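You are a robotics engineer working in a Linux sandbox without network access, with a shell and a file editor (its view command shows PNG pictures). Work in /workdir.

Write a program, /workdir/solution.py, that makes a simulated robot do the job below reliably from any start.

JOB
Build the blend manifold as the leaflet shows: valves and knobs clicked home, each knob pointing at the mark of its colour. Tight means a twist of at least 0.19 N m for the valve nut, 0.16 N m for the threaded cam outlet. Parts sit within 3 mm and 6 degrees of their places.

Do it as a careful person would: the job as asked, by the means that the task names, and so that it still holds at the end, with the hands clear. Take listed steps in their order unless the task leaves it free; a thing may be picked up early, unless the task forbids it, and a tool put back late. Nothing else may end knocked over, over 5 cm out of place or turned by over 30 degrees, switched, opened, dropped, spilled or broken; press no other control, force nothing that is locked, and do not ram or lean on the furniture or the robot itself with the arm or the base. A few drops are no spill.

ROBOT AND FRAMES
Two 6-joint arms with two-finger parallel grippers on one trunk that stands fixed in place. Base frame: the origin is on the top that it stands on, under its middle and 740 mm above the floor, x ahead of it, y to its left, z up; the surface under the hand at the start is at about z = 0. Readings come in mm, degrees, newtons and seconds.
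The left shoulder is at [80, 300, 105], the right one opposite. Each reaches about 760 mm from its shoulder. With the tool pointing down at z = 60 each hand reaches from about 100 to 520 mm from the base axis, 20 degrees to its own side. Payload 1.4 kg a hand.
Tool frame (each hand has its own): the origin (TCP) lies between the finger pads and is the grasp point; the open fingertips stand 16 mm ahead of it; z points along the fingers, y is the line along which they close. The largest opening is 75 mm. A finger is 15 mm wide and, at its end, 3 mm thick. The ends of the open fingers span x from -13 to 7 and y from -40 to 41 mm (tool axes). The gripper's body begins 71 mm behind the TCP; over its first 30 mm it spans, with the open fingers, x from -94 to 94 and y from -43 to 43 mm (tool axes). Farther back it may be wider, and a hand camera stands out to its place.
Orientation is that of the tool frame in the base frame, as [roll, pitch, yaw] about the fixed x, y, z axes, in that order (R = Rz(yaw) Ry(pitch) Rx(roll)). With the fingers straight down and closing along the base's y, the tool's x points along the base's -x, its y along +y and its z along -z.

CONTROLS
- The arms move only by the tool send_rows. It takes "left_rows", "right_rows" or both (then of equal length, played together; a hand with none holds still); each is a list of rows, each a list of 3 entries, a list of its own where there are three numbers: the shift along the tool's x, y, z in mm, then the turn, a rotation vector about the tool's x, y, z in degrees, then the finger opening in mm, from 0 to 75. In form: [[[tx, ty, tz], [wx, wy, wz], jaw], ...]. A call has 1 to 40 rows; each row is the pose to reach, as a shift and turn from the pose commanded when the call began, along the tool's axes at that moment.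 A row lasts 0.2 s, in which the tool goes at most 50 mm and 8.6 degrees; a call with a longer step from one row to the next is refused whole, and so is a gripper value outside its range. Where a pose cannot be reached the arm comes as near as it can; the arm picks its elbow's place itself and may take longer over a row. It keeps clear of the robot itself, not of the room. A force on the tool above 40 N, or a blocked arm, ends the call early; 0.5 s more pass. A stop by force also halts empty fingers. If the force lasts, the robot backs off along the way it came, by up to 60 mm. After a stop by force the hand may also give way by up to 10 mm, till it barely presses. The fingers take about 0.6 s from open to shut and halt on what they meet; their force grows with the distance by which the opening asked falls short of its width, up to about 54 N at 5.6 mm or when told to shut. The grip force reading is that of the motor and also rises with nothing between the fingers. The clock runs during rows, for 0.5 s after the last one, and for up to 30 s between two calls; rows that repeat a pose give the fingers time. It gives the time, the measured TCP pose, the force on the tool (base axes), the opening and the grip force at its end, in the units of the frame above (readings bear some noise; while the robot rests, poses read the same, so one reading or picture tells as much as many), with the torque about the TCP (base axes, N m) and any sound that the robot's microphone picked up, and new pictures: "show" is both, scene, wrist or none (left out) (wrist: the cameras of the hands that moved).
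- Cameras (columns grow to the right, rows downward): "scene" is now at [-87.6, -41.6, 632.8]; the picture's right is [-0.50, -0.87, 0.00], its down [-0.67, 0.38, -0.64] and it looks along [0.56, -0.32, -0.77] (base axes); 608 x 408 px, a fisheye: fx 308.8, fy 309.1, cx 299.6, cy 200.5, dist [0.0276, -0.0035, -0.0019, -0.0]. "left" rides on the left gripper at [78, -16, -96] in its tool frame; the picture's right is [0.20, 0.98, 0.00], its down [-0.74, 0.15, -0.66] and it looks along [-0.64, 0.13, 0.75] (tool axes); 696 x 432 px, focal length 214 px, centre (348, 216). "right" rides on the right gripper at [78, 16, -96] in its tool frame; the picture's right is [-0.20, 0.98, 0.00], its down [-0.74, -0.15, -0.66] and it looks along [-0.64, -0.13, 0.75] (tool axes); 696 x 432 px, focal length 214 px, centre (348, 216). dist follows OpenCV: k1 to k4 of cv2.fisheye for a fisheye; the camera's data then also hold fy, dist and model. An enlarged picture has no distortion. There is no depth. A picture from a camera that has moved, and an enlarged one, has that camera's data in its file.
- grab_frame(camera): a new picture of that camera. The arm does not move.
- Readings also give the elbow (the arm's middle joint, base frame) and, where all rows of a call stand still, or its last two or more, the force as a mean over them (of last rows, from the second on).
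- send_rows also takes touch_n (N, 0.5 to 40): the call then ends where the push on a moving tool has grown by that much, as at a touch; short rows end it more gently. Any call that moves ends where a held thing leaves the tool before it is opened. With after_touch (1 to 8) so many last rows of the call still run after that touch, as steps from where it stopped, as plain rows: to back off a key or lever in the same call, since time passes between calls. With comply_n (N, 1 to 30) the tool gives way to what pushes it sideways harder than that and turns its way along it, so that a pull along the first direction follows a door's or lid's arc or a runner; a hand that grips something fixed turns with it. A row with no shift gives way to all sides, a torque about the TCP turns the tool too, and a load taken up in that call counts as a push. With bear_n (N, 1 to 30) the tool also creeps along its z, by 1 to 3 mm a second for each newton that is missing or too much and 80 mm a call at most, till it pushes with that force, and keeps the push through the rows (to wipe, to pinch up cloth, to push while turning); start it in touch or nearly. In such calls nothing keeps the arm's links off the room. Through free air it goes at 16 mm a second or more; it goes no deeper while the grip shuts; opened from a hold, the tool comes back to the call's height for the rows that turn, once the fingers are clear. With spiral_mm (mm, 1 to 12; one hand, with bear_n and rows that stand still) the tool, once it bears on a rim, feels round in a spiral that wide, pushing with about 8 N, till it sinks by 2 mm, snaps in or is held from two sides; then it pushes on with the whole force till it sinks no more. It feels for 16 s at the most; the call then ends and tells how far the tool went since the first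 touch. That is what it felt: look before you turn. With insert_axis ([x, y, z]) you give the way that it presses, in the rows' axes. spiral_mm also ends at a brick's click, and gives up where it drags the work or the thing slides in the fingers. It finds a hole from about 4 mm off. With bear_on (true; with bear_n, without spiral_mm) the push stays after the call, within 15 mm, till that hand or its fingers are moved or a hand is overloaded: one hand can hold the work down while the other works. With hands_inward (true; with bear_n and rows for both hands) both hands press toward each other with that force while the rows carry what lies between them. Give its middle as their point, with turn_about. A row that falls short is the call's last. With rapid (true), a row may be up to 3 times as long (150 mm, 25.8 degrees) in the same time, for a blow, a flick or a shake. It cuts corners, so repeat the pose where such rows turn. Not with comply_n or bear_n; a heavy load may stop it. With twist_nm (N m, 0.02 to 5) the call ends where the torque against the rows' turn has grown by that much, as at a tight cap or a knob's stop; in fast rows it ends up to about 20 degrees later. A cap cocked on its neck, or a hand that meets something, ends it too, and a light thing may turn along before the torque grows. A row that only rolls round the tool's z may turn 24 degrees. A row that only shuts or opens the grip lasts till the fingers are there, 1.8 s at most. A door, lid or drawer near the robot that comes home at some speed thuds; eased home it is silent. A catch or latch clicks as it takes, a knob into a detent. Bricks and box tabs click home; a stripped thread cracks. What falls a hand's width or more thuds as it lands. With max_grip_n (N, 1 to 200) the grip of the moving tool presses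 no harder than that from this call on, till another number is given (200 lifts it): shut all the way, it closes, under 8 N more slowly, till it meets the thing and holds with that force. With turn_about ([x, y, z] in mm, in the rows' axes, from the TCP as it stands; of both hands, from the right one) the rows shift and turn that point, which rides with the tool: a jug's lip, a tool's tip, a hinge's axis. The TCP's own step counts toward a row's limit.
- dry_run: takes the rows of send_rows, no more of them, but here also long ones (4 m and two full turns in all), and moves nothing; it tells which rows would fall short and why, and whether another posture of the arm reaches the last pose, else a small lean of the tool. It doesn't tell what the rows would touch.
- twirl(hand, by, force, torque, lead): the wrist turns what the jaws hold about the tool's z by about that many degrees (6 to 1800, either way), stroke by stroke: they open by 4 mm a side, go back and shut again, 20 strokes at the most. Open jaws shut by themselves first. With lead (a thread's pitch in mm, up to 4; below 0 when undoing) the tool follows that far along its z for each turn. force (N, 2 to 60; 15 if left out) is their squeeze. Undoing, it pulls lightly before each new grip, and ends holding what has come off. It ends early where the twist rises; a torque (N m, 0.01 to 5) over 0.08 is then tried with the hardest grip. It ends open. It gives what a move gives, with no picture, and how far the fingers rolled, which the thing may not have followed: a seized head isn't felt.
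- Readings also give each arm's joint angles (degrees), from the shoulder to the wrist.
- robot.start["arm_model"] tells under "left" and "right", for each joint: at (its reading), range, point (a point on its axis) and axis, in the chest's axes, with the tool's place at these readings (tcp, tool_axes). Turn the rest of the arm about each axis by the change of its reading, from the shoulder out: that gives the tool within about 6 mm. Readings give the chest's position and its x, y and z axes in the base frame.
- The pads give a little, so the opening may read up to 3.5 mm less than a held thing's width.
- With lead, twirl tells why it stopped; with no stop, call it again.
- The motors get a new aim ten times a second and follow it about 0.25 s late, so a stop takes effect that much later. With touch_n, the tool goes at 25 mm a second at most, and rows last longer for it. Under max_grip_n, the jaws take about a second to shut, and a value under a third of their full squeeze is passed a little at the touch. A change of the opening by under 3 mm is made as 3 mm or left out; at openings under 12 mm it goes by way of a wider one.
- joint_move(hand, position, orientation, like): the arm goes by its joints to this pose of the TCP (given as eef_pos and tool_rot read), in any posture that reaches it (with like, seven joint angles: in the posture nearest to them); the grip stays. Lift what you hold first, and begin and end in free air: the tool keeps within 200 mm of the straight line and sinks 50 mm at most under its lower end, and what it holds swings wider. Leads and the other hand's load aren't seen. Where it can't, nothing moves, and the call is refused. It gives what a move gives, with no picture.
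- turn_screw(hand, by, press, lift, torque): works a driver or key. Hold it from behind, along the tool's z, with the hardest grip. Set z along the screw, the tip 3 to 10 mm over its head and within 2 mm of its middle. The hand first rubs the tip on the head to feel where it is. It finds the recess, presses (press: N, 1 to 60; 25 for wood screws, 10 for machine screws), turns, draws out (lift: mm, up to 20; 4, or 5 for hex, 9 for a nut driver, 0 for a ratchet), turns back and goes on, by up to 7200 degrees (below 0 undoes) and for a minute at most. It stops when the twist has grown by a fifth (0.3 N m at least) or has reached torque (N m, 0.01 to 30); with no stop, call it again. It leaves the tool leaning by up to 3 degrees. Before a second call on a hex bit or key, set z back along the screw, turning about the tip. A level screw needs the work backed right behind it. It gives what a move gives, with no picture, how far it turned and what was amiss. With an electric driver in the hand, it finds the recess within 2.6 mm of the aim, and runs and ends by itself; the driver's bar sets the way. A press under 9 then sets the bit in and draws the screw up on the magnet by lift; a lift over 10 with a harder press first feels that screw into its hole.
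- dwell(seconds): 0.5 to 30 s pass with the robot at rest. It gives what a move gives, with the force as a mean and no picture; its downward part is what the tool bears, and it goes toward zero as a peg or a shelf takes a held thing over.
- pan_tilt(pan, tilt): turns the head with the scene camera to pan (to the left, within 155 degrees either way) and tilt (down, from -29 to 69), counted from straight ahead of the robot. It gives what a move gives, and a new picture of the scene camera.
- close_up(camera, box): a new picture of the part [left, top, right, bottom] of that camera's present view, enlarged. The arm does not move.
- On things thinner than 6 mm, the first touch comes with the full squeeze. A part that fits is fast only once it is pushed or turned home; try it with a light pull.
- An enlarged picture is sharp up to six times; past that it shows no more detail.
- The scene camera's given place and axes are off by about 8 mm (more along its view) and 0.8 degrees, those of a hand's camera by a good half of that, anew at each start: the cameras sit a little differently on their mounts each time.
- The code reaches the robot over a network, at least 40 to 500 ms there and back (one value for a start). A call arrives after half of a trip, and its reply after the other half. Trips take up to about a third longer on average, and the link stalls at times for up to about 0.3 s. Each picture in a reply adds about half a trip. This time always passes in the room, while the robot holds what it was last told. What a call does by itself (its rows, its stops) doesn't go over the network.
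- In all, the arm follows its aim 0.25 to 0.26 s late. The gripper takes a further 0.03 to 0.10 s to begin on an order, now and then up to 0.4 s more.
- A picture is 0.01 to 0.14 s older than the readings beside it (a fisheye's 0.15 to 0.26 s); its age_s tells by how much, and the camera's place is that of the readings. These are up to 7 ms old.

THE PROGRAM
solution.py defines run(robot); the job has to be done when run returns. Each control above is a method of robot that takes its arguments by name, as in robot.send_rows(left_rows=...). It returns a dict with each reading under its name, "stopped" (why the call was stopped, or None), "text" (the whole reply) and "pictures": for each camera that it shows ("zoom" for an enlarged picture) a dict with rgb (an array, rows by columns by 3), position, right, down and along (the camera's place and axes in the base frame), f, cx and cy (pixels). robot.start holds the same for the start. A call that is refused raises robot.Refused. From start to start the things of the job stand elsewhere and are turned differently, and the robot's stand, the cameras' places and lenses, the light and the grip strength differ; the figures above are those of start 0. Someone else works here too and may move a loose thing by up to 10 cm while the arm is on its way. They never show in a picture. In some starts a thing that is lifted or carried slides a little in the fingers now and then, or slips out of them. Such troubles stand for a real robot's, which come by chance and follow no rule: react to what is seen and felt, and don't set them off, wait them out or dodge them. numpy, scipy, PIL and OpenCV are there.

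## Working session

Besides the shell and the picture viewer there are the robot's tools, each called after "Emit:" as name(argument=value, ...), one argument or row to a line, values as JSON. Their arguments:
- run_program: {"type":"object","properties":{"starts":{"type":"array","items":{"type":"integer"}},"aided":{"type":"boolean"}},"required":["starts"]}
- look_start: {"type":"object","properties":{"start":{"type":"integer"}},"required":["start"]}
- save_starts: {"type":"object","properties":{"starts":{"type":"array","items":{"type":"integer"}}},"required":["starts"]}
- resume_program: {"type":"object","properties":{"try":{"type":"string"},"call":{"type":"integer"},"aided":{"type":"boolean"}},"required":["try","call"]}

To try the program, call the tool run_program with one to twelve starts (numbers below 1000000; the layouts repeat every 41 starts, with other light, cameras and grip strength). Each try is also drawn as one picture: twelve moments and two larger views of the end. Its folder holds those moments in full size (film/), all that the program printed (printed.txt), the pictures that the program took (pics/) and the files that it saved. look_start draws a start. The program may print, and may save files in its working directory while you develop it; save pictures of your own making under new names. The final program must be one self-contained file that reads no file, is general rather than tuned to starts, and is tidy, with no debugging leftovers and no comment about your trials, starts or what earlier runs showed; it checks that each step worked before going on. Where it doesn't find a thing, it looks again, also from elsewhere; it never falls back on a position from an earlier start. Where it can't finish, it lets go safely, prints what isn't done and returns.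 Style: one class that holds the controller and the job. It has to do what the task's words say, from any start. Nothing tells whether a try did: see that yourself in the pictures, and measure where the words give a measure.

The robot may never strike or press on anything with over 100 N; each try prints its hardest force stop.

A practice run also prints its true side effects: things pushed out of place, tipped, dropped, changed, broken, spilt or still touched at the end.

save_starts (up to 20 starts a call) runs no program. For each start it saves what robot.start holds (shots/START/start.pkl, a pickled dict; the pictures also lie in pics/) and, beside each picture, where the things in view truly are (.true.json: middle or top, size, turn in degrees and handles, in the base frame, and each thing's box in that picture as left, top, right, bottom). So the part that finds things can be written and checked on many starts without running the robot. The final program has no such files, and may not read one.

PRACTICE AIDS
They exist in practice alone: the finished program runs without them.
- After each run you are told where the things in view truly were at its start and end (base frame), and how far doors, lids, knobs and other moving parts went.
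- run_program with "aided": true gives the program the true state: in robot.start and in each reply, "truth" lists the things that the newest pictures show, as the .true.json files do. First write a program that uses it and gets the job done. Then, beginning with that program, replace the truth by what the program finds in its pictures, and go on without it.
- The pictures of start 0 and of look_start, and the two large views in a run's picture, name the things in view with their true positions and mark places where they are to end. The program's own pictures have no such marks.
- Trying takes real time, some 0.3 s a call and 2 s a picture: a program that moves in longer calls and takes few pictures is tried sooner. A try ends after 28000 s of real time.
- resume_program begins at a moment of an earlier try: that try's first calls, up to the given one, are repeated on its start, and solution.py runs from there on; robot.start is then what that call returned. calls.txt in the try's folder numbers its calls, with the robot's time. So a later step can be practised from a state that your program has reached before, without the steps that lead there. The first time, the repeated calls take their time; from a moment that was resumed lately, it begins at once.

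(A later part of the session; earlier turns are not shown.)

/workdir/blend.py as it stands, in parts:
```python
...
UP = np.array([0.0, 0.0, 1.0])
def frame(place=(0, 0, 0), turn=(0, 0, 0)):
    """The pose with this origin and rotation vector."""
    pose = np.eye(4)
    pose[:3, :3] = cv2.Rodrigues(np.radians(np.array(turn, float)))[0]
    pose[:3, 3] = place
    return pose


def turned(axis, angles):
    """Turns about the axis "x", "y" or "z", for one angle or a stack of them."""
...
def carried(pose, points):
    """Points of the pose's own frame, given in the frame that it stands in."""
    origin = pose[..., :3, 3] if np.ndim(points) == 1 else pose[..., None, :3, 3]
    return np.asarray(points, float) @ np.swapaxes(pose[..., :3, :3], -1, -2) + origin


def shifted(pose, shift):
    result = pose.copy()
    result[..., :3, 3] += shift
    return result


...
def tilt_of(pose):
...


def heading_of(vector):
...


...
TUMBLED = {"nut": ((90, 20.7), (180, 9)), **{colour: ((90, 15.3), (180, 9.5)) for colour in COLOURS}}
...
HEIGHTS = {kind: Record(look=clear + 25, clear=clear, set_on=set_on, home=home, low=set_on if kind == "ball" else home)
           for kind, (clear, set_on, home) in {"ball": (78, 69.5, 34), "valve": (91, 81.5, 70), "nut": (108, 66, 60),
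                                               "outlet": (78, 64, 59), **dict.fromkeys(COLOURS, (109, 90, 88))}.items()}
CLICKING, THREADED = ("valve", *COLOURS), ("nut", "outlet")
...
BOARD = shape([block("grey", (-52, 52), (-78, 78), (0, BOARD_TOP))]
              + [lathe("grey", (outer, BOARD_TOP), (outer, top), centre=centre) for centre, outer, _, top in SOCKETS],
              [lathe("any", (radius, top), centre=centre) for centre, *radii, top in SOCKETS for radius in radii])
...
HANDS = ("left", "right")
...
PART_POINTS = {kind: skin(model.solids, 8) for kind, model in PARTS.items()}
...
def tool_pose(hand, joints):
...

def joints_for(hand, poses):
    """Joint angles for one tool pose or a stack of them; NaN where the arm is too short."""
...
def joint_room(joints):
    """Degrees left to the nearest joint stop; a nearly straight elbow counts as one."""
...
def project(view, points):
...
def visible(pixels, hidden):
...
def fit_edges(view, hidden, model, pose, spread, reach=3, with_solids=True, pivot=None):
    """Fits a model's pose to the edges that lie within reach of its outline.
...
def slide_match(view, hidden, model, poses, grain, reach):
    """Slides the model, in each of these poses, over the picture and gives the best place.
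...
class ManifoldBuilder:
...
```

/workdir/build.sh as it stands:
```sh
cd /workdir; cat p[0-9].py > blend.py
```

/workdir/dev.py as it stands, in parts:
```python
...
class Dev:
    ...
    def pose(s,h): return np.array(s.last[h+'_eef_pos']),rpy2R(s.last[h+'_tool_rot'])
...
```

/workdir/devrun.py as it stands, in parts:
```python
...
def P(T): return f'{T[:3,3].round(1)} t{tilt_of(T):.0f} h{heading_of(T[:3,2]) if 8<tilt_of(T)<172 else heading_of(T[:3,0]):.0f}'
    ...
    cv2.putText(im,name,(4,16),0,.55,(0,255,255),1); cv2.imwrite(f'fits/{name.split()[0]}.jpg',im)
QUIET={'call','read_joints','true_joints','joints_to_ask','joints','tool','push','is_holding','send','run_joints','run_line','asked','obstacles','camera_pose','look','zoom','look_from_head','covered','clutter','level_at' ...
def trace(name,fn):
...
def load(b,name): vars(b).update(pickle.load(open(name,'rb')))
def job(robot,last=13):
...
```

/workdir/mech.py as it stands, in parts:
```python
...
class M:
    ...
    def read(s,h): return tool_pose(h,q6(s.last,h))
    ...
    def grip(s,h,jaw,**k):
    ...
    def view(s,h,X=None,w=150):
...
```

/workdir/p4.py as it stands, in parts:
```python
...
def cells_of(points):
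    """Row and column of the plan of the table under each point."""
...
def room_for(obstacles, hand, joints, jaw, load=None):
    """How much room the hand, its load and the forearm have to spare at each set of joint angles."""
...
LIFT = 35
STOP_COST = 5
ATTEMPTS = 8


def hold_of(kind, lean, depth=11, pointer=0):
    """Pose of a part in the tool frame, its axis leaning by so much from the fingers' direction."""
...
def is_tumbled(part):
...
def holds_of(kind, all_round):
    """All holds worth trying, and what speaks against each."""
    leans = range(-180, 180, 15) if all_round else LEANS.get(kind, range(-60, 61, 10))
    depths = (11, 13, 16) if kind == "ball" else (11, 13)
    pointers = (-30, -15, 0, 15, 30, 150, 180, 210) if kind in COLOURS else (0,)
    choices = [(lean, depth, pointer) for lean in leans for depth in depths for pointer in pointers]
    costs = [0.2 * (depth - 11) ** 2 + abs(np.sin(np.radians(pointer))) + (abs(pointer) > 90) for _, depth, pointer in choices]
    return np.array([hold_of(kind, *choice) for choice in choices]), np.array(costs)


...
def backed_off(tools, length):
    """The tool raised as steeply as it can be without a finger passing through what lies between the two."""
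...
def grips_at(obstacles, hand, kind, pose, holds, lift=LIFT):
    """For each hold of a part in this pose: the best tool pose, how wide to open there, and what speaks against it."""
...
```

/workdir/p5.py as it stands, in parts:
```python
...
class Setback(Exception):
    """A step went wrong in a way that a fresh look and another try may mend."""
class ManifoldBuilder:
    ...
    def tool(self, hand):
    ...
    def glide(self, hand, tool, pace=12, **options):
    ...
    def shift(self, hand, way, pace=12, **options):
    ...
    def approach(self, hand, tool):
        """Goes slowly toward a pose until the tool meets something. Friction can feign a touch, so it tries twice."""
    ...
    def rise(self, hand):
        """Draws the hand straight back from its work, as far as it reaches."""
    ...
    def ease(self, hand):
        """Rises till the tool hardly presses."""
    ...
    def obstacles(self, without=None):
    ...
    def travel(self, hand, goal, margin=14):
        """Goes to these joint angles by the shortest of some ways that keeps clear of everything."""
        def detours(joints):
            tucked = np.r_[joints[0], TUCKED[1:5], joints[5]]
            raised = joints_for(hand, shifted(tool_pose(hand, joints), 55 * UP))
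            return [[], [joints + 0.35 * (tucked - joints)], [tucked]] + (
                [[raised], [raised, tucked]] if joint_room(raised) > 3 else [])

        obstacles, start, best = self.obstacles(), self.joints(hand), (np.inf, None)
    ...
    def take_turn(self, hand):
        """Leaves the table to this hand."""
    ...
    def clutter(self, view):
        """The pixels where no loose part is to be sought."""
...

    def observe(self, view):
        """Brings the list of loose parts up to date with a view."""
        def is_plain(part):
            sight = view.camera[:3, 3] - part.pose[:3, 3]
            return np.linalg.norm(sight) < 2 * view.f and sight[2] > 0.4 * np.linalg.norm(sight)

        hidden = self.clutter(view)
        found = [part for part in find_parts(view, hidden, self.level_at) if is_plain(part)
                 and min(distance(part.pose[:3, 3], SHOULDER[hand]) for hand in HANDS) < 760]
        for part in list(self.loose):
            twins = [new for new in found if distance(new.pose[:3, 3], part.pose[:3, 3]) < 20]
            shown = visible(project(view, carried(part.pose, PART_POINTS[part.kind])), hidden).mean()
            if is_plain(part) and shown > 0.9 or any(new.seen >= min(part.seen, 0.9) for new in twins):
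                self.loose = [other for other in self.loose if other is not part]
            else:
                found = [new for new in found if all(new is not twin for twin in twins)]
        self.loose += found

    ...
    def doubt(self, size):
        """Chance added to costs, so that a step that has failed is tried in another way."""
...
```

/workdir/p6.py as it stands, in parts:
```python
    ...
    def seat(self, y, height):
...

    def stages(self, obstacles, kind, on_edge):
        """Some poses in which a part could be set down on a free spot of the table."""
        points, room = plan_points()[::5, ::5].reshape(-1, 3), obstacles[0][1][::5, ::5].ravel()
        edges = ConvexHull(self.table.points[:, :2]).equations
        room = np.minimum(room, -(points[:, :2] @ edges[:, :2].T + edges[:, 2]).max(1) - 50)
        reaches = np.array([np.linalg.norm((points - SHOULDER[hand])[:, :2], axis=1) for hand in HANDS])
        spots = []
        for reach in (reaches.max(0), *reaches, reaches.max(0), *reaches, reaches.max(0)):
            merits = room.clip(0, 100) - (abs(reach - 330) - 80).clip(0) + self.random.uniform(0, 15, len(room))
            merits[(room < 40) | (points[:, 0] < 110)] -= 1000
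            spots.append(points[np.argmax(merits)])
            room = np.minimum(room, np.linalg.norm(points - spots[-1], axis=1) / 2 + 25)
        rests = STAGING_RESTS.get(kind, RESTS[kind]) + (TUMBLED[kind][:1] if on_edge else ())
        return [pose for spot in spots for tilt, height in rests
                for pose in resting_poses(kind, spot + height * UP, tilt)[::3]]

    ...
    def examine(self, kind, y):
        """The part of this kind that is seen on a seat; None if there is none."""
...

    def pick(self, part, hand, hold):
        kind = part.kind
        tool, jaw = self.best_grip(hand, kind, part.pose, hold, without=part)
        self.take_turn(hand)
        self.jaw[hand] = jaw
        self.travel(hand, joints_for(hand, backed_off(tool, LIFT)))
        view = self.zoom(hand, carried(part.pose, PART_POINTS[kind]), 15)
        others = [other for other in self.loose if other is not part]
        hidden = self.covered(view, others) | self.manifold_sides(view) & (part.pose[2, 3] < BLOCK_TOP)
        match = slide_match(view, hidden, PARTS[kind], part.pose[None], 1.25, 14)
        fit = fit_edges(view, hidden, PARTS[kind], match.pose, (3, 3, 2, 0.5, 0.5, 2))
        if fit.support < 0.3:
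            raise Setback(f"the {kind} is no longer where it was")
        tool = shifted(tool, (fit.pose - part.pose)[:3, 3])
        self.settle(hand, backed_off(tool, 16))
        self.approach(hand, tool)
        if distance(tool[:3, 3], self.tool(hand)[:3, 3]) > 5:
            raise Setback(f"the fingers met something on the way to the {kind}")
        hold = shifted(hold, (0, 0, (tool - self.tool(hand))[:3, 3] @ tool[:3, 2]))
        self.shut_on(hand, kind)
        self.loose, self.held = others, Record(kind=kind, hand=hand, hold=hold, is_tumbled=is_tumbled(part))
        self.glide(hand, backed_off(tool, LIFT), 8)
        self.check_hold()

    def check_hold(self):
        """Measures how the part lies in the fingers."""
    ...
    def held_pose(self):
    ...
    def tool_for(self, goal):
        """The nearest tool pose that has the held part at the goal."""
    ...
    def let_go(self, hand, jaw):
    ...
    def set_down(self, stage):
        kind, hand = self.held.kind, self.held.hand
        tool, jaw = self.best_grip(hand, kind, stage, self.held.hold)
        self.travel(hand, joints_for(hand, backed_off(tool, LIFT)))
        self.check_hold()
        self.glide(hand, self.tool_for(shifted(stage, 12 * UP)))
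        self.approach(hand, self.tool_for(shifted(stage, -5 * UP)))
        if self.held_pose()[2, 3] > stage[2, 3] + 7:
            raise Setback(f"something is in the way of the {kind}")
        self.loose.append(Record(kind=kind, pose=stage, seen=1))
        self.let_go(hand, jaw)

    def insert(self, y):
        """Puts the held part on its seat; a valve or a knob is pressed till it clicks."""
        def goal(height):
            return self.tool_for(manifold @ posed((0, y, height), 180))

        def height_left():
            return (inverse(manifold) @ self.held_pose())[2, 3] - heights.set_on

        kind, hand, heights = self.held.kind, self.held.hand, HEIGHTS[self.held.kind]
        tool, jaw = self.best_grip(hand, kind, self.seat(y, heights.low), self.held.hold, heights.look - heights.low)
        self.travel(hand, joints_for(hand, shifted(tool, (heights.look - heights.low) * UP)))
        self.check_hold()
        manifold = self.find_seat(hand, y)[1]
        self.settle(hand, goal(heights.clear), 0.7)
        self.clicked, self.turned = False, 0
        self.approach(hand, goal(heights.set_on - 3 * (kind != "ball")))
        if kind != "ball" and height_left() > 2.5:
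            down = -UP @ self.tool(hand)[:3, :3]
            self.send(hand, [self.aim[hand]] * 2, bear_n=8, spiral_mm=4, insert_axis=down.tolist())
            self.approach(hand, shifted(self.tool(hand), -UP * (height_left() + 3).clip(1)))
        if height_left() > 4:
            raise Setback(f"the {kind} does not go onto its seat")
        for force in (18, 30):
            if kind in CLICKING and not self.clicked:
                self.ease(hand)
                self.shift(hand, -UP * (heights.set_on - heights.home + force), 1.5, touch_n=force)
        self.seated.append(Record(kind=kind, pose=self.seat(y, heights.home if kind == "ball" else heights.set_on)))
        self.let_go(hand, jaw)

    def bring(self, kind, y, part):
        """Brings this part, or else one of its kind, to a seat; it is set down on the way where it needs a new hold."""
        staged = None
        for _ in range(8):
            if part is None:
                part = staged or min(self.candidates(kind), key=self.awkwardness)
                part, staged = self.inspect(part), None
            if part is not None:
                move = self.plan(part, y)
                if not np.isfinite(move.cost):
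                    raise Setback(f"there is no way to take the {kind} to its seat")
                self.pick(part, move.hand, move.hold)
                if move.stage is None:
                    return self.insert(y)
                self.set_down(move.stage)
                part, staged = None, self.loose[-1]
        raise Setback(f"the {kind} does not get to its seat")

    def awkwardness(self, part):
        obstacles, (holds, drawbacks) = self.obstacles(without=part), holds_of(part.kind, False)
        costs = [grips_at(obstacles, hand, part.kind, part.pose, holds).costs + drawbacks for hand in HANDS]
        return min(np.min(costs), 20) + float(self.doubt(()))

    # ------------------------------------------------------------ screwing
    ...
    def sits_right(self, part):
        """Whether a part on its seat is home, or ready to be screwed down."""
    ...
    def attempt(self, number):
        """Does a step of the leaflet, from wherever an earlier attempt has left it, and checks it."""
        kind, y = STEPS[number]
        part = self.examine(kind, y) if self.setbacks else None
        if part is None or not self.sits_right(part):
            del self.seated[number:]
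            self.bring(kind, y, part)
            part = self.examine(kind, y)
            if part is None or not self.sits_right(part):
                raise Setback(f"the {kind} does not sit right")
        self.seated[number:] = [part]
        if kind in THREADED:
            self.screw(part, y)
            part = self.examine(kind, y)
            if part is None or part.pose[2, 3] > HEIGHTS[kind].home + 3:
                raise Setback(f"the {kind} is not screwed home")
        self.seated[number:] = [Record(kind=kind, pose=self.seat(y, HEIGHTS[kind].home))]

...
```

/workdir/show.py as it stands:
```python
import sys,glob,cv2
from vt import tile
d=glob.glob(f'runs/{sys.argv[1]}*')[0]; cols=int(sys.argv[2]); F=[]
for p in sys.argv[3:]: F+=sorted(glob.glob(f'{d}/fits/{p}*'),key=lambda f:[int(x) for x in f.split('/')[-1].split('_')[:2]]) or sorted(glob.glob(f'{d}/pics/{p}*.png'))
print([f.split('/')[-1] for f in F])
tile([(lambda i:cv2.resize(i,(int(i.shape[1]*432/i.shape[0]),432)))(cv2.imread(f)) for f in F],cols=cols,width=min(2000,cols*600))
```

View /workdir/m1.png

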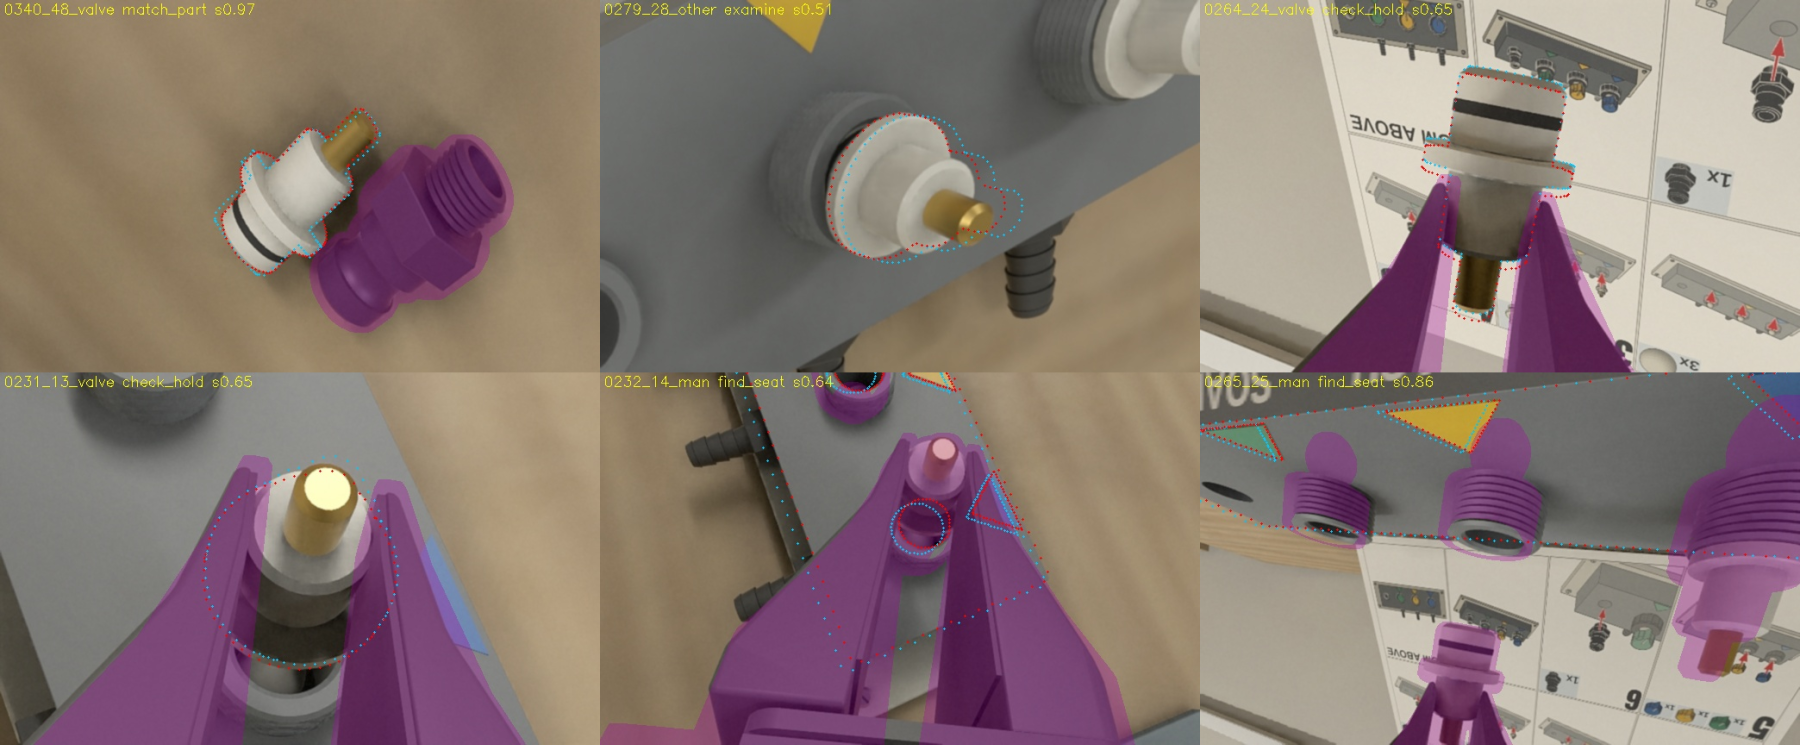

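```bash
cd /workdir && python - <<'E'
import re
def sub(f,a,b):
    s=open(f).read(); assert s.count(a)==1,(f,a,s.count(a)); open(f,'w').write(s.replace(a,b))
sub('p5.py','''            raised = joints_for(hand, shifted(tool_pose(hand, joints), 55 * UP))
            return [[], [joints + 0.35 * (tucked - joints)], [tucked]] + (
                [[raised], [raised, tucked]] if joint_room(raised) > 3 else [])
''','''            tool = tool_pose(hand, joints)
            escapes = joints_for(hand, np.array([shifted(tool, way) for way in (
                55 * UP, 35 * UP - 35 * tool[:3, 2], 25 * UP, -45 * tool[:3, 2])]))
            escapes = escapes[joint_room(escapes) > 2][:2]
            return [[], [joints + 0.35 * (tucked - joints)], [tucked]] + [
                [escape, *rest] for escape in escapes for rest in ([], [tucked])]
''')
sub('p4.py','''    costs = [0.2 * (depth - 11) ** 2 + abs(np.sin(np.radians(pointer))) + (abs(pointer) > 90) for _, depth, pointer in choices]
''','''    costs = [0.2 * (depth - 11) ** 2 + abs(np.sin(np.radians(pointer))) + (abs(pointer) > 90)
             + abs(lean) / 30 * (kind in TUMBLED and not all_round) for lean, depth, pointer in choices]
''')
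sub('p4.py','STOP_COST = 5\n','STOP_COST = 5\nSTEEP = 35\nSHOVE = 45\n')
sub('p6.py','''    def pick(self, part, hand, hold):
        kind = part.kind
''','''    def grip(self, part, hand, hold):
        """Shuts the hand on a part, after a last look at it; gives the opening that it came with."""
        kind = part.kind
''')
sub('p6.py','''        self.glide(hand, backed_off(tool, LIFT), 8)
        self.check_hold()

''','''        return jaw

    def pick(self, part, hand, hold):
        self.grip(part, hand, hold)
        self.rise(hand)
        self.check_hold()

''')
sub('p6.py','''        """Puts the held part on its seat; a valve or a knob is pressed till it clicks."""''','''        """Puts the held part on its seat, and presses it home if it is one that clicks and the hand stands steeply."""''')
sub('p6.py','''        for force in (18, 30):
            if kind in CLICKING and not self.clicked:
                self.ease(hand)
                self.shift(hand, -UP * (heights.set_on - heights.home + force), 1.5, touch_n=force)
        self.seated.append(Record(kind=kind, pose=self.seat(y, heights.home if kind == "ball" else heights.set_on)))
        self.let_go(hand, jaw)
''','''        if kind in CLICKING and tilt_of(self.tool(hand)) > 180 - STEEP:
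            self.press(hand, heights)
        self.seated.append(Record(kind=kind, pose=self.seat(y, heights.home if kind == "ball" else heights.set_on)))
        self.let_go(hand, jaw)

    def press(self, hand, heights):
        for force in (18, 30):
            if not self.clicked:
                self.ease(hand)
                self.shift(hand, -UP * (heights.set_on - heights.home + force), 1.5, touch_n=force)

    def press_from_above(self, part, y):
        """Takes a new hold on a part that has only been set on its seat, and presses it home."""
        self.seated[-1] = part
        move = self.plan(part, y)
        jaw = self.grip(part, move.hand, move.hold)
        upright = self.seat(y, 0)
        upright[:3, 3] = self.held_pose()[:3, 3]
        self.glide(move.hand, self.tool_for(upright))
        self.press(move.hand, HEIGHTS[part.kind])
        self.let_go(move.hand, jaw)

    def shove(self, part):
        """Pushes a part that cannot be taken where it lies to where it can, with the shut fingertips."""
        others, everything = self.obstacles(without=part), self.obstacles()
        points, place = carried(part.pose, PART_POINTS[part.kind]), part.pose[:3, 3]
        floor, lengths = max(points[:, 2].min(), 0), np.linspace(0, SHOVE, 10)
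        plan = next(distances for top, distances in others if top > floor + 4)
        best = Record(cost=np.inf)
        for way in turned("z", np.arange(0, 360, 20))[:, :3, 0]:
            room = plan[tuple(cells_of(points + lengths[:, None, None] * way).T)].min(0)
            depth = (plan[tuple(cells_of(points + lengths[:, None, None] * way).T)] == 0).sum(0)
            if depth.max() > depth[0] + 3 or self.table_margin(place + SHOVE * way) < 45:
                continue
            behind = ((place - points) @ way).max() + 14
            start, moved = frame(np.r_[(place - behind * way)[:2], floor + 9]), shifted(part.pose, SHOVE * way)
            merit = self.awkwardness(part, moved) - min(room[-1], 25) / 10
            for hand in HANDS:
                grips = grips_at(everything, hand, "ball", start, hold_of("ball", 0)[None])
                tools = np.array([shifted(grips.tools[0], length * way) for length in np.linspace(0, SHOVE + 10, 8)])
                joints = joints_for(hand, tools)
                if (merit + grips.costs[0] < best.cost and joint_room(joints).min() > 2
                        and room_for(others, hand, joints, 0).min() > 0):
                    best = Record(cost=merit + grips.costs[0], hand=hand, tools=tools, pose=moved)
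        if not np.isfinite(best.cost):
            raise Setback(f"there is no way to take the {part.kind} to its seat")
        hand = best.hand
        self.take_turn(hand)
        self.jaw[hand] = 0
        self.travel(hand, joints_for(hand, backed_off(best.tools[0], LIFT)))
        self.approach(hand, best.tools[0])
        self.glide(hand, shifted(self.tool(hand), (best.tools[-1] - best.tools[0])[:3, 3] + UP), 3, touch_n=12)
        self.shift(hand, (best.tools[0] - best.tools[1])[:3, 3])
        self.rise(hand)
        part.pose = best.pose
''')
sub('p6.py','''                if not np.isfinite(move.cost):
                    raise Setback(f"there is no way to take the {kind} to its seat")
                self.pick(part, move.hand, move.hold)
                if move.stage is None:
                    return self.insert(y)
                self.set_down(move.stage)
                part, staged = None, self.loose[-1]
''','''                if np.isfinite(move.cost):
                    self.pick(part, move.hand, move.hold)
                    if move.stage is None:
                        return self.insert(y)
                    part = self.set_down(move.stage)
                else:
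                    self.shove(part)
                part, staged = None, part
''')
sub('p6.py','''        self.loose.append(Record(kind=kind, pose=stage, seen=1))
        self.let_go(hand, jaw)
''','''        self.loose.append(Record(kind=kind, pose=stage, seen=1))
        self.let_go(hand, jaw)
        return self.loose[-1]
''')
sub('p6.py','''    def awkwardness(self, part):
        obstacles, (holds, drawbacks) = self.obstacles(without=part), holds_of(part.kind, False)
        costs = [grips_at(obstacles, hand, part.kind, part.pose, holds).costs + drawbacks for hand in HANDS]
        return min(np.min(costs), 20) + float(self.doubt(()))
''','''    def awkwardness(self, part, pose=None):
        """How hard it is to take a part where it lies, or in another pose."""
        obstacles, (holds, drawbacks) = self.obstacles(without=part), holds_of(part.kind, is_tumbled(part))
        costs = [grips_at(obstacles, hand, part.kind, part.pose if pose is None else pose, holds).costs + drawbacks
                 for hand in HANDS]
        return min(np.min(costs), 20) + float(self.doubt(()))
''')
sub('p6.py','''    def stages(self, obstacles, kind, on_edge):''','''    def table_margin(self, points):
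        """How far points lie inside the table's edge."""
        edges = ConvexHull(self.table.points[:, :2]).equations
        return -(points[..., :2] @ edges[:, :2].T + edges[:, 2]).max(-1)

    def stages(self, obstacles, kind, on_edge):''')
sub('p6.py','''        edges = ConvexHull(self.table.points[:, :2]).equations
        room = np.minimum(room, -(points[:, :2] @ edges[:, :2].T + edges[:, 2]).max(1) - 50)
''','''        room = np.minimum(room, self.table_margin(points) - 50)
''')
sub('p6.py','''            part = self.examine(kind, y)
            if part is None or not self.sits_right(part):
                raise Setback(f"the {kind} does not sit right")
''','''            part = self.examine(kind, y)
            if part is not None and kind in CLICKING and not self.clicked:
                self.press_from_above(part, y)
                part = self.examine(kind, y)
            if part is None or not self.sits_right(part):
                raise Setback(f"the {kind} does not sit right")
''')
sub('devrun.py',"'tuck','set_jaw'}","'tuck','set_jaw','table_margin'}")
E
sh build.sh && cat > solution.py <<'E'
from devrun import *
def run(robot): blend.ATTEMPTS=3; job(robot,13)
E
echo "032_start0 305" > resume.txt; grep -n -E '^ *(12[0-9]|127|128)\b' runs/032_start0/calls.txt | head -3; wc -l runs/032_start0/calls.txt; tail -2 runs/032_start0/calls.txt
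```

```text
120:120 254.9 s send_rows
121:121 257.7 s send_rows
122:122 260.2 s send_rows
342 runs/032_start0/calls.txt
341 708.3 s send_rows
342 709.9 s send_rows
```

Emit:
resume_program(
  try="032_start0",
  call=305,
)

```text
start 0: the program crashed; ended at 633 s after 0 calls; force stops 1, the hardest at 40 N; side effects: none; picture: runs/033_start0/film.png
truly, at the start (base frame, mm): check ball middle [476.0, 63.0, 8.0], turned -139.0 degrees; metering valve middle [304.0, 201.0, 14.0], turned 130.0 degrees; valve nut middle [337.0, -437.0, 9.0], turned 37.0 degrees; blue knob middle [281.0, -708.0, 10.0], turned 76.0 degrees; metering valve middle [411.0, 132.0, 14.0], turned -174.0 degrees; valve nut middle [423.0, -329.0, 9.0], turned 15.0 degrees; yellow knob middle [194.0, -427.0, 10.0], turned 56.0 degrees; metering valve middle [301.0, 74.0, 23.0], turned -61.0 degrees; valve nut middle [242.0, -505.0, 9.0], turned -99.0 degrees; green knob middle [340.0, -527.0, 10.0], turned 165.0 degrees; threaded cam outlet middle [391.0, 203.0, 14.0], turned 97.0 degrees; manifold parts board middle [253.0, 111.0, 9.0], turned -95.0 degrees; leaflet middle [581.0, -203.0, 133.0], turned -90.0 degrees
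truly, at the end (base frame, mm): metering valve middle [300.0, -92.0, 70.0], turned 58.0 degrees; valve nut middle [337.0, -437.0, 9.0], turned 37.0 degrees; metering valve middle [407.0, 177.0, 14.0], turned 95.0 degrees; valve nut middle [423.0, -329.0, 9.0], turned 15.0 degrees; yellow knob middle [194.0, -427.0, 10.0], turned 56.0 degrees; metering valve middle [300.0, -167.0, 71.0], turned 51.0 degrees; valve nut middle [242.0, -505.0, 9.0], turned -99.0 degrees; green knob middle [340.0, -527.0, 10.0], turned 165.0 degrees; threaded cam outlet middle [391.0, 203.0, 14.0], turned 97.0 degrees; leaflet middle [581.0, -203.0, 133.0], turned -90.0 degrees; manifold parts board middle [253.0, 109.0, 9.0], turned -96.0 degrees
Traceback (most recent call last):
  File "solution.py", line 1, in <module>
    from devrun import *
ModuleNotFoundError: No module named 'devrun'
```

```bash
cd /workdir && cat runs/032_start0/solution.py; grep -n -i -e 'stopped' runs/030_start0/log.txt | cut -c1-220 | head; grep -n -e 'loose' runs/030_start0/log.txt | grep -o -e '^[0-9]*: *[0-9]*' -e 'valve\[[^]]*\]' | tr '\n' ' ' | sed 's/ \([0-9]*:\)/\n\1/g' | uniq -f2; grep -h stopped runs/032_start0/log.txt | cut -c1-250
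```

```text
import sys; sys.path.insert(0,'/workdir')
from devrun import *
def run(robot): blend.ATTEMPTS=2; job(robot,7)
303: 166        . l 5 {'touch_n': 4} [ 294.1 -163.4   84.7] t35 r-104 F [1.2, -2.7, -0.2] Tz -0.03 w 14.6 stopped in row 5 (left hand): the force on the tool changed by as much 
304: 167        . l 3 {'touch_n': 4} [ 294.1 -163.3   83.4] t35 r-104 F [-0.7, 3.3, -0.9] Tz -0.02 w 14.6 stopped in row 3 (left hand): the force on the tool changed by as much 
305: 168        . l 2 {'touch_n': 4} [ 294.4 -164.7   85.9] t36 r-104 F [-0.7, -0.1, -0.2] Tz 0.04 w 14.6 stopped in row 2 (left hand): the force on the tool changed by as much 
120:  78 valve[412 139 11] valve[304 206 14] valve[303 80 20]
122:  78 valve[414 138 12] valve[305 205 14] valve[305 78 19]
145:  81 valve[305 205 14] valve[408 138 11] valve[298 79 19]
175:  97 valve[412 139 11] valve[304 206 14] valve[304 80 18]
177:  99 valve[414 138 12] valve[305 205 14] valve[305 78 19]
196: 112 valve[414 138 12] valve[302 79 26]
250: 139 valve[414 138 12] valve[300 81 26]
266: 146 valve[300 81 26] valve[407 139 11]
275: 149 valve[300 81 26] valve[408 137 10]
329: 182 valve[410 138 14] valve[307 206 11] valve[304 80 19]
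331: 184 valve[414 138 12] valve[305 205 14] valve[306 78 18]
350: 197 valve[414 138 12] valve[305 205 14] valve[306 78 18] valve[441 157 12]
359: 203 valve[412 139 11] valve[304 206 14] valve[303 80 20]
361: 205 valve[414 137 12] valve[305 205 14] valve[305 78 19]
389: 224 valve[412 139 11] valve[304 206 14] valve[303 80 20]
391: 226 valve[414 138 12] valve[305 205 14] valve[306 78 18]
410: 239 valve[305 205 14] valve[306 78 18] valve[444 154 12] valve[311 232 12]
419: 245 valve[412 139 11] valve[304 206 14] valve[303 80 20]
421: 247 valve[414 137 12] valve[305 205 14] valve[304 78 20]
440: 260 valve[414 137 12] valve[304 78 20] valve[309 218 14]
449: 266 valve[413 138 11] valve[304 206 14] valve[304 80 19]
451: 268 valve[414 137 12] valve[305 205 14] valve[305 78 19]
470: 281 valve[305 205 14] valve[305 78 19] valve[423 152 12]
486: 288 valve[299 210 13] valve[405 143 11] valve[295 87 21]
491: 293 valve[413 139 11] valve[304 206 14] valve[304 80 19]
493: 295 valve[414 138 12] valve[307 205 11] valve[305 78 20]
512: 308 valve[414 138 12] valve[301 80 18] valve[302 204 13]
521: 314 valve[410 138 14] valve[304 206 14] valve[304 80 18]
523: 316 valve[414 137 12] valve[305 205 14] valve[305 78 19]
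542: 329 valve[305 205 14] valve[299 76 21] valve[410 134 11]
568: 343 valve[413 139 11] valve[304 206 14] valve[303 80 20]
570: 345 valve[414 137 12] valve[305 205 14] valve[305 78 20]
590: 359 valve[414 137 12] valve[300 82 27] valve[305 224 13]
599: 365 valve[413 139 12] valve[304 206 14] valve[304 80 18]
601: 367 valve[414 137 12] valve[305 205 14] valve[306 78 18]
620: 380 valve[414 137 12] valve[305 205 14] valve[301 79 27]
629: 386 valve[412 139 11] valve[304 206 14] valve[303 80 20]
631: 388 valve[414 138 12] valve[305 205 14] valve[305 78 19]
650: 401 valve[414 138 12] valve[305 78 19] valve[310 222 13]
659: 407 valve[410 138 14] valve[304 206 14] valve[303 80 20]
661: 409 valve[414 137 12] valve[305 205 14] valve[306 78 18]
680: 422 valve[309 217 14] valve[423 149 11] valve[306 87 20]
689: 428 valve[413 139 11] valve[304 206 14] valve[304 80 18]
691: 430 valve[414 137 12] valve[305 205 14] valve[305 78 19]
710: 443 valve[305 205 14] valve[305 78 19] valve[427 151 12]
719: 449 valve[410 138 14] valve[304 206 14] valve[303 79 20]
721: 451 valve[414 137 12] valve[305 205 14] valve[306 78 18]
740: 464 valve[305 205 14] valve[305 83 22] valve[417 143 14]
749: 470 valve[413 139 11] valve[304 206 14] valve[304 80 19]
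751: 472 valve[414 137 12] valve[305 205 14] valve[305 78 20]
770: 485 valve[305 78 20] valve[425 153 12] valve[310 222 14] valve[316 98 11]
779: 491 valve[412 139 11] valve[304 206 14] valve[304 80 18]
781: 493 valve[414 137 12] valve[305 205 14] valve[305 78 20]
800: 506 valve[306 86 20] valve[308 216 14] valve[448 155 12] 
 269        . l 21 {'touch_n': 18} [ 295.3 -156.7   85.5] t67 r21 F [-2.4, 1.1, 2.0] Tz 0.03 w 16.3 stopped in row 15 (left hand): the force on the tool changed by as muc 
 270        . l 29 {'touch_n': 30} [ 296.5 -157.5   84.3] t71 r20 F [-4.0, 1.7, 3.7] Tz 0.05 w 16.3 stopped in row 19 (left hand): the force on the tool changed by as muc 
 300        . r 21 {'touch_n': 18} [ 297.7 -164.4   83.1] t13 r26 F [-2.7, -1.1, 1.5] Tz 0.0 w 16.7 stopped in row 13 (right hand): the force on the tool changed by as mu ['heard: snap']
```

View /workdir/runs/032_start0/film.png

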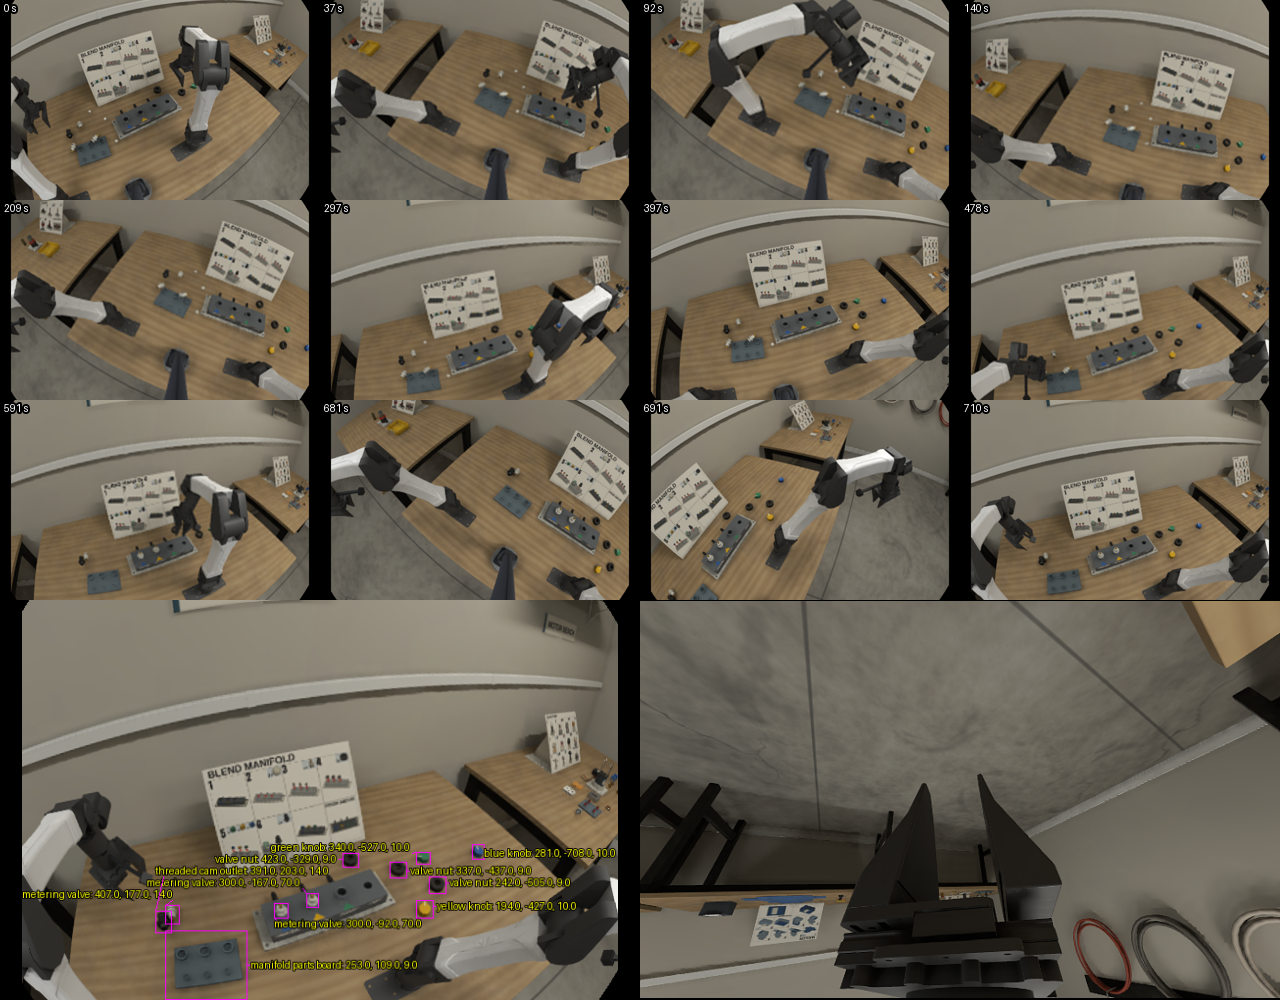

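```bash
cd /workdir && grep -e 'loose' runs/032_start0/log.txt | grep -o -e '^ *[0-9]*' -e 'valve\[[^]]*\]' | tr '\n' ' ' | sed 's/  *\([0-9][0-9][0-9] v\)/\n\1/g' | uniq -f1 | head -20; ls runs/032_start0/pics | sed -n '1,60p' | tr '\n' ' '; cat runs/032_start0/printed.txt | head; grep -v send_rows runs/032_start0/calls.txt | sed -n '1,3p'; grep -i -e stop -e force runs/032_start0/calls.txt | head
```

```text
182 valve[410 138 14] valve[304 206 14] valve[304 80 18]
184 valve[414 137 12] valve[305 205 14] valve[305 78 20]
197 valve[414 137 12] valve[305 205 14] valve[305 78 20] valve[440 155 11]
221 valve[296 207 13] valve[399 140 13] valve[293 80 18]
254 valve[293 80 18] valve[402 183 11] valve[386 136 12]
311 valve[293 80 18] valve[401 185 11]
324 valve[409 183 11]
326 valve[410 182 12]
339 valve[401 185 13] 
215_zoom.json 215_zoom.png 218_scene.json 218_scene.png 219_zoom.json 219_zoom.png 220_scene.json 220_scene.png 221_zoom.json 221_zoom.png 222_scene.json 222_scene.png 223_zoom.json 223_zoom.png 224_scene.json 224_scene.png 225_zoom.json 225_zoom.png 226_scene.json 226_scene.png 227_zoom.json 227_zoom.png 228_scene.json 228_scene.png 229_zoom.json 229_zoom.png 230_scene.json 230_scene.png 231_zoom.json 231_zoom.png 234_right.json 234_right.png 235_zoom.json 235_zoom.png 237_zoom.json 237_zoom.png 243_zoom.json 243_zoom.png 245_zoom.json 245_zoom.png 246_zoom.json 246_zoom.png 253_zoom.json 253_zoom.png 254_zoom.json 254_zoom.png 260_left.json 260_left.png 261_zoom.json 261_zoom.png 263_zoom.json 263_zoom.png 269_zoom.json 269_zoom.png 271_zoom.json 271_zoom.png 272_zoom.json 272_zoom.png 292_zoom.json 292_zoom.png 3 14.5 s pan_tilt
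4 14.9 s close_up
5 18.1 s pan_tilt
```

```bash
cd /workdir && cat > stub_job.txt <<'E'
import sys; sys.path.insert(0,'/workdir')
from devrun import *
def run(robot): blend.ATTEMPTS=3; job(robot,13)
E
cat > solution.py <<'E'
def run(robot):
    r=robot.pan_tilt(pan=25,tilt=55); robot.close_up(camera='scene',box=[200,120,400,260])
E
```

```text
(no output)
```

Emit:
resume_program(
  try="032_start0",
  call=230,
)

```text
start 0: the program ran to its end; ended at 489 s after 2 calls; force stops 0; side effects: blend valve is still touched; picture: runs/034_start0/film.png
truly, at the start (base frame, mm): check ball middle [476.0, 63.0, 8.0], turned -139.0 degrees; metering valve middle [304.0, 201.0, 14.0], turned 130.0 degrees; valve nut middle [337.0, -437.0, 9.0], turned 37.0 degrees; blue knob middle [281.0, -708.0, 10.0], turned 76.0 degrees; metering valve middle [411.0, 132.0, 14.0], turned -174.0 degrees; valve nut middle [423.0, -329.0, 9.0], turned 15.0 degrees; yellow knob middle [194.0, -427.0, 10.0], turned 56.0 degrees; metering valve middle [301.0, 74.0, 23.0], turned -61.0 degrees; valve nut middle [242.0, -505.0, 9.0], turned -99.0 degrees; green knob middle [340.0, -527.0, 10.0], turned 165.0 degrees; threaded cam outlet middle [391.0, 203.0, 14.0], turned 97.0 degrees; manifold parts board middle [253.0, 111.0, 9.0], turned -95.0 degrees; leaflet middle [581.0, -203.0, 133.0], turned -90.0 degrees
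truly, at the end (base frame, mm): metering valve middle [305.0, -90.0, 115.0], turned 59.0 degrees; valve nut middle [337.0, -437.0, 9.0], turned 37.0 degrees; blue knob middle [281.0, -708.0, 10.0], turned 76.0 degrees; metering valve middle [407.0, 177.0, 14.0], turned 95.0 degrees; valve nut middle [423.0, -329.0, 9.0], turned 15.0 degrees; yellow knob middle [194.0, -427.0, 10.0], turned 56.0 degrees; metering valve middle [390.0, 129.0, 16.0], turned 84.0 degrees; valve nut middle [242.0, -505.0, 9.0], turned -99.0 degrees; green knob middle [340.0, -527.0, 10.0], turned 165.0 degrees; threaded cam outlet middle [391.0, 203.0, 14.0], turned 97.0 degrees; manifold parts board middle [253.0, 109.0, 9.0], turned -96.0 degrees; leaflet middle [581.0, -203.0, 133.0], turned -90.0 degrees
```

```bash
cd /workdir && python show.py 032 2 260_left 293_left 294_left; ls runs/032_start0/pics | grep -v json | sed -n '28,40p' | tr '\n' ' '; cat > t27.py <<'E'
from devrun import *
b=ManifoldBuilder.__new__(ManifoldBuilder); load(b,'runs/032_start0/state_3_216.pkl')
for p in b.loose: print(p.kind,P(p.pose),round(p.seen,2))
print(P(b.board))
E
python t27.py
```

```text
['260_left.png']
271_zoom.png 272_zoom.png 292_zoom.png 293_zoom.png 296_left.png 297_zoom.png 299_zoom.png 304_zoom.png 306_zoom.png 307_zoom.png 321_zoom.png 322_zoom.png 327_zoom.png valve [414.1 137.5  11.5] t92 h-174 1.0
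valve [305.1 204.8  13.7] t89 h148 1.0
valve [304.8  78.1  19.6] t90 h-60 1.0
outlet [392.3 207.5  14.1] t98 h8 1.0
nut [ 246.3 -504.4    9.9] t0 h0 1.0
blue [ 282.7 -706.7    9.5] t0 h-19 1.0
yellow [ 193.6 -424.5    9.8] t0 h-31 1.0
green [ 343.6 -530.9    9.7] t0 h71 1.0
nut [ 341.9 -436.1   10. ] t0 h0 1.0
nut [ 426.8 -327.4    9.8] t0 h0 1.0
valve [440.4 155.2  11.5] t70 h-8 0.58
[254.4 115.3  -0.2] t0 h-5
```

View /workdir/runs/032_start0/pics/260_left.png

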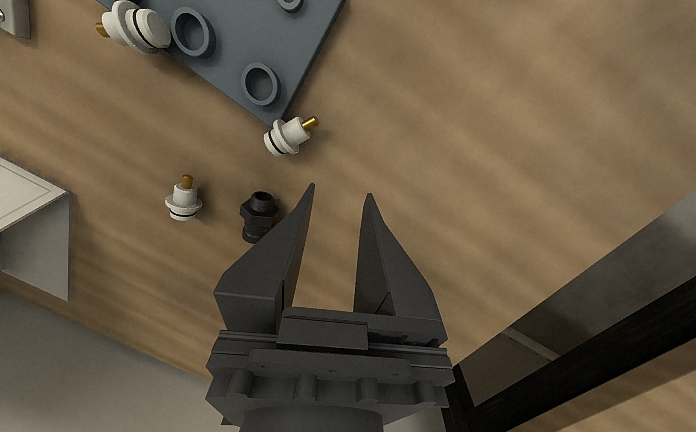

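```bash
cd /workdir && cat > ed.py <<'E'
def sub(f,a,b):
    s=open(f).read(); assert s.count(a)==1,(f,a,s.count(a)); open(f,'w').write(s.replace(a,b))
E
python - <<'E'
from ed import sub
sub('p5.py','''    def observe(self, view):
        """Brings the list of loose parts up to date with a view."""
''','''    def sight_board(self, view):
        """Takes the board's place anew from a view, so that it agrees with what else the view shows."""
        hidden = self.clutter(view)
        if visible(project(view, carried(self.board, BOARD.points)), hidden).mean() > 0.15:
            match = slide_match(view, hidden, BOARD, self.board @ turned("z", (-3, 0, 3)), 2.5, 20)
            fit = fit_edges(view, hidden, BOARD, match.pose, (5, 5, 2, 0.3, 0.3, 2), 6)
            if fit.support > 0.55 and fit.hits > 60:
                self.board = fit.pose

    def observe(self, view):
        """Brings the board's place and the list of loose parts up to date with a view."""
''')
sub('p5.py','''        hidden = self.clutter(view)
        found = [part''','''        if self.board is not None and view.name in HANDS:
            self.sight_board(view)
        hidden = self.clutter(view)
        found = [part''')
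sub('p6.py','''        for way in turned("z", np.arange(0, 360, 20))[:, :3, 0]:
            room = plan[tuple(cells_of(points + lengths[:, None, None] * way).T)].min(0)
            depth = (plan[tuple(cells_of(points + lengths[:, None, None] * way).T)] == 0).sum(0)
            if depth.max() > depth[0] + 3 or self.table_margin(place + SHOVE * way) < 45:
                continue
''','''        can_roll = 45 < tilt_of(part.pose) < 135
        headings = heading_of(part.pose[:3, 2]) + np.array([0, 180, 15, 195, -15, 165]) if can_roll else np.arange(0, 360, 20)
        for way in turned("z", headings)[:, :3, 0]:
            room = plan[tuple(cells_of(points + lengths[:, None, None] * way).T)]
            overlap = (room == 0).mean(0)
            if overlap.max() > overlap[0] + 0.05 or self.table_margin(place + SHOVE * way) < 45:
                continue
''')
sub('p6.py','min(room[-1], 25) / 10','min(room[:, -1].min(), 25) / 10')
E
sh build.sh; cp stub_job.txt solution.py; echo "032_start0 305" > resume.txt
```

```text
(no output)
```

Emit:
resume_program(
  try="032_start0",
  call=305,
)

```text
start 0: the program ran to its end; ended at 932 s after 138 calls; force stops 0; side effects: none; picture: runs/035_start0/film.png
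truly, at the start (base frame, mm): check ball middle [476.0, 63.0, 8.0], turned -139.0 degrees; metering valve middle [304.0, 201.0, 14.0], turned 130.0 degrees; valve nut middle [337.0, -437.0, 9.0], turned 37.0 degrees; blue knob middle [281.0, -708.0, 10.0], turned 76.0 degrees; metering valve middle [411.0, 132.0, 14.0], turned -174.0 degrees; valve nut middle [423.0, -329.0, 9.0], turned 15.0 degrees; yellow knob middle [194.0, -427.0, 10.0], turned 56.0 degrees; metering valve middle [301.0, 74.0, 23.0], turned -61.0 degrees; valve nut middle [242.0, -505.0, 9.0], turned -99.0 degrees; green knob middle [340.0, -527.0, 10.0], turned 165.0 degrees; threaded cam outlet middle [391.0, 203.0, 14.0], turned 97.0 degrees; manifold parts board middle [253.0, 111.0, 9.0], turned -95.0 degrees; leaflet middle [581.0, -203.0, 133.0], turned -90.0 degrees
truly, at the end (base frame, mm): metering valve middle [300.0, -92.0, 70.0], turned 58.0 degrees; valve nut middle [337.0, -437.0, 9.0], turned 37.0 degrees; metering valve middle [137.0, -12.0, 16.0], turned 92.0 degrees; valve nut middle [423.0, -329.0, 9.0], turned 15.0 degrees; metering valve middle [300.0, -167.0, 71.0], turned 51.0 degrees; green knob middle [340.0, -527.0, 10.0], turned 165.0 degrees; threaded cam outlet middle [391.0, 203.0, 14.0], turned 97.0 degrees; manifold parts board middle [253.0, 109.0, 9.0], turned -96.0 degrees
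```

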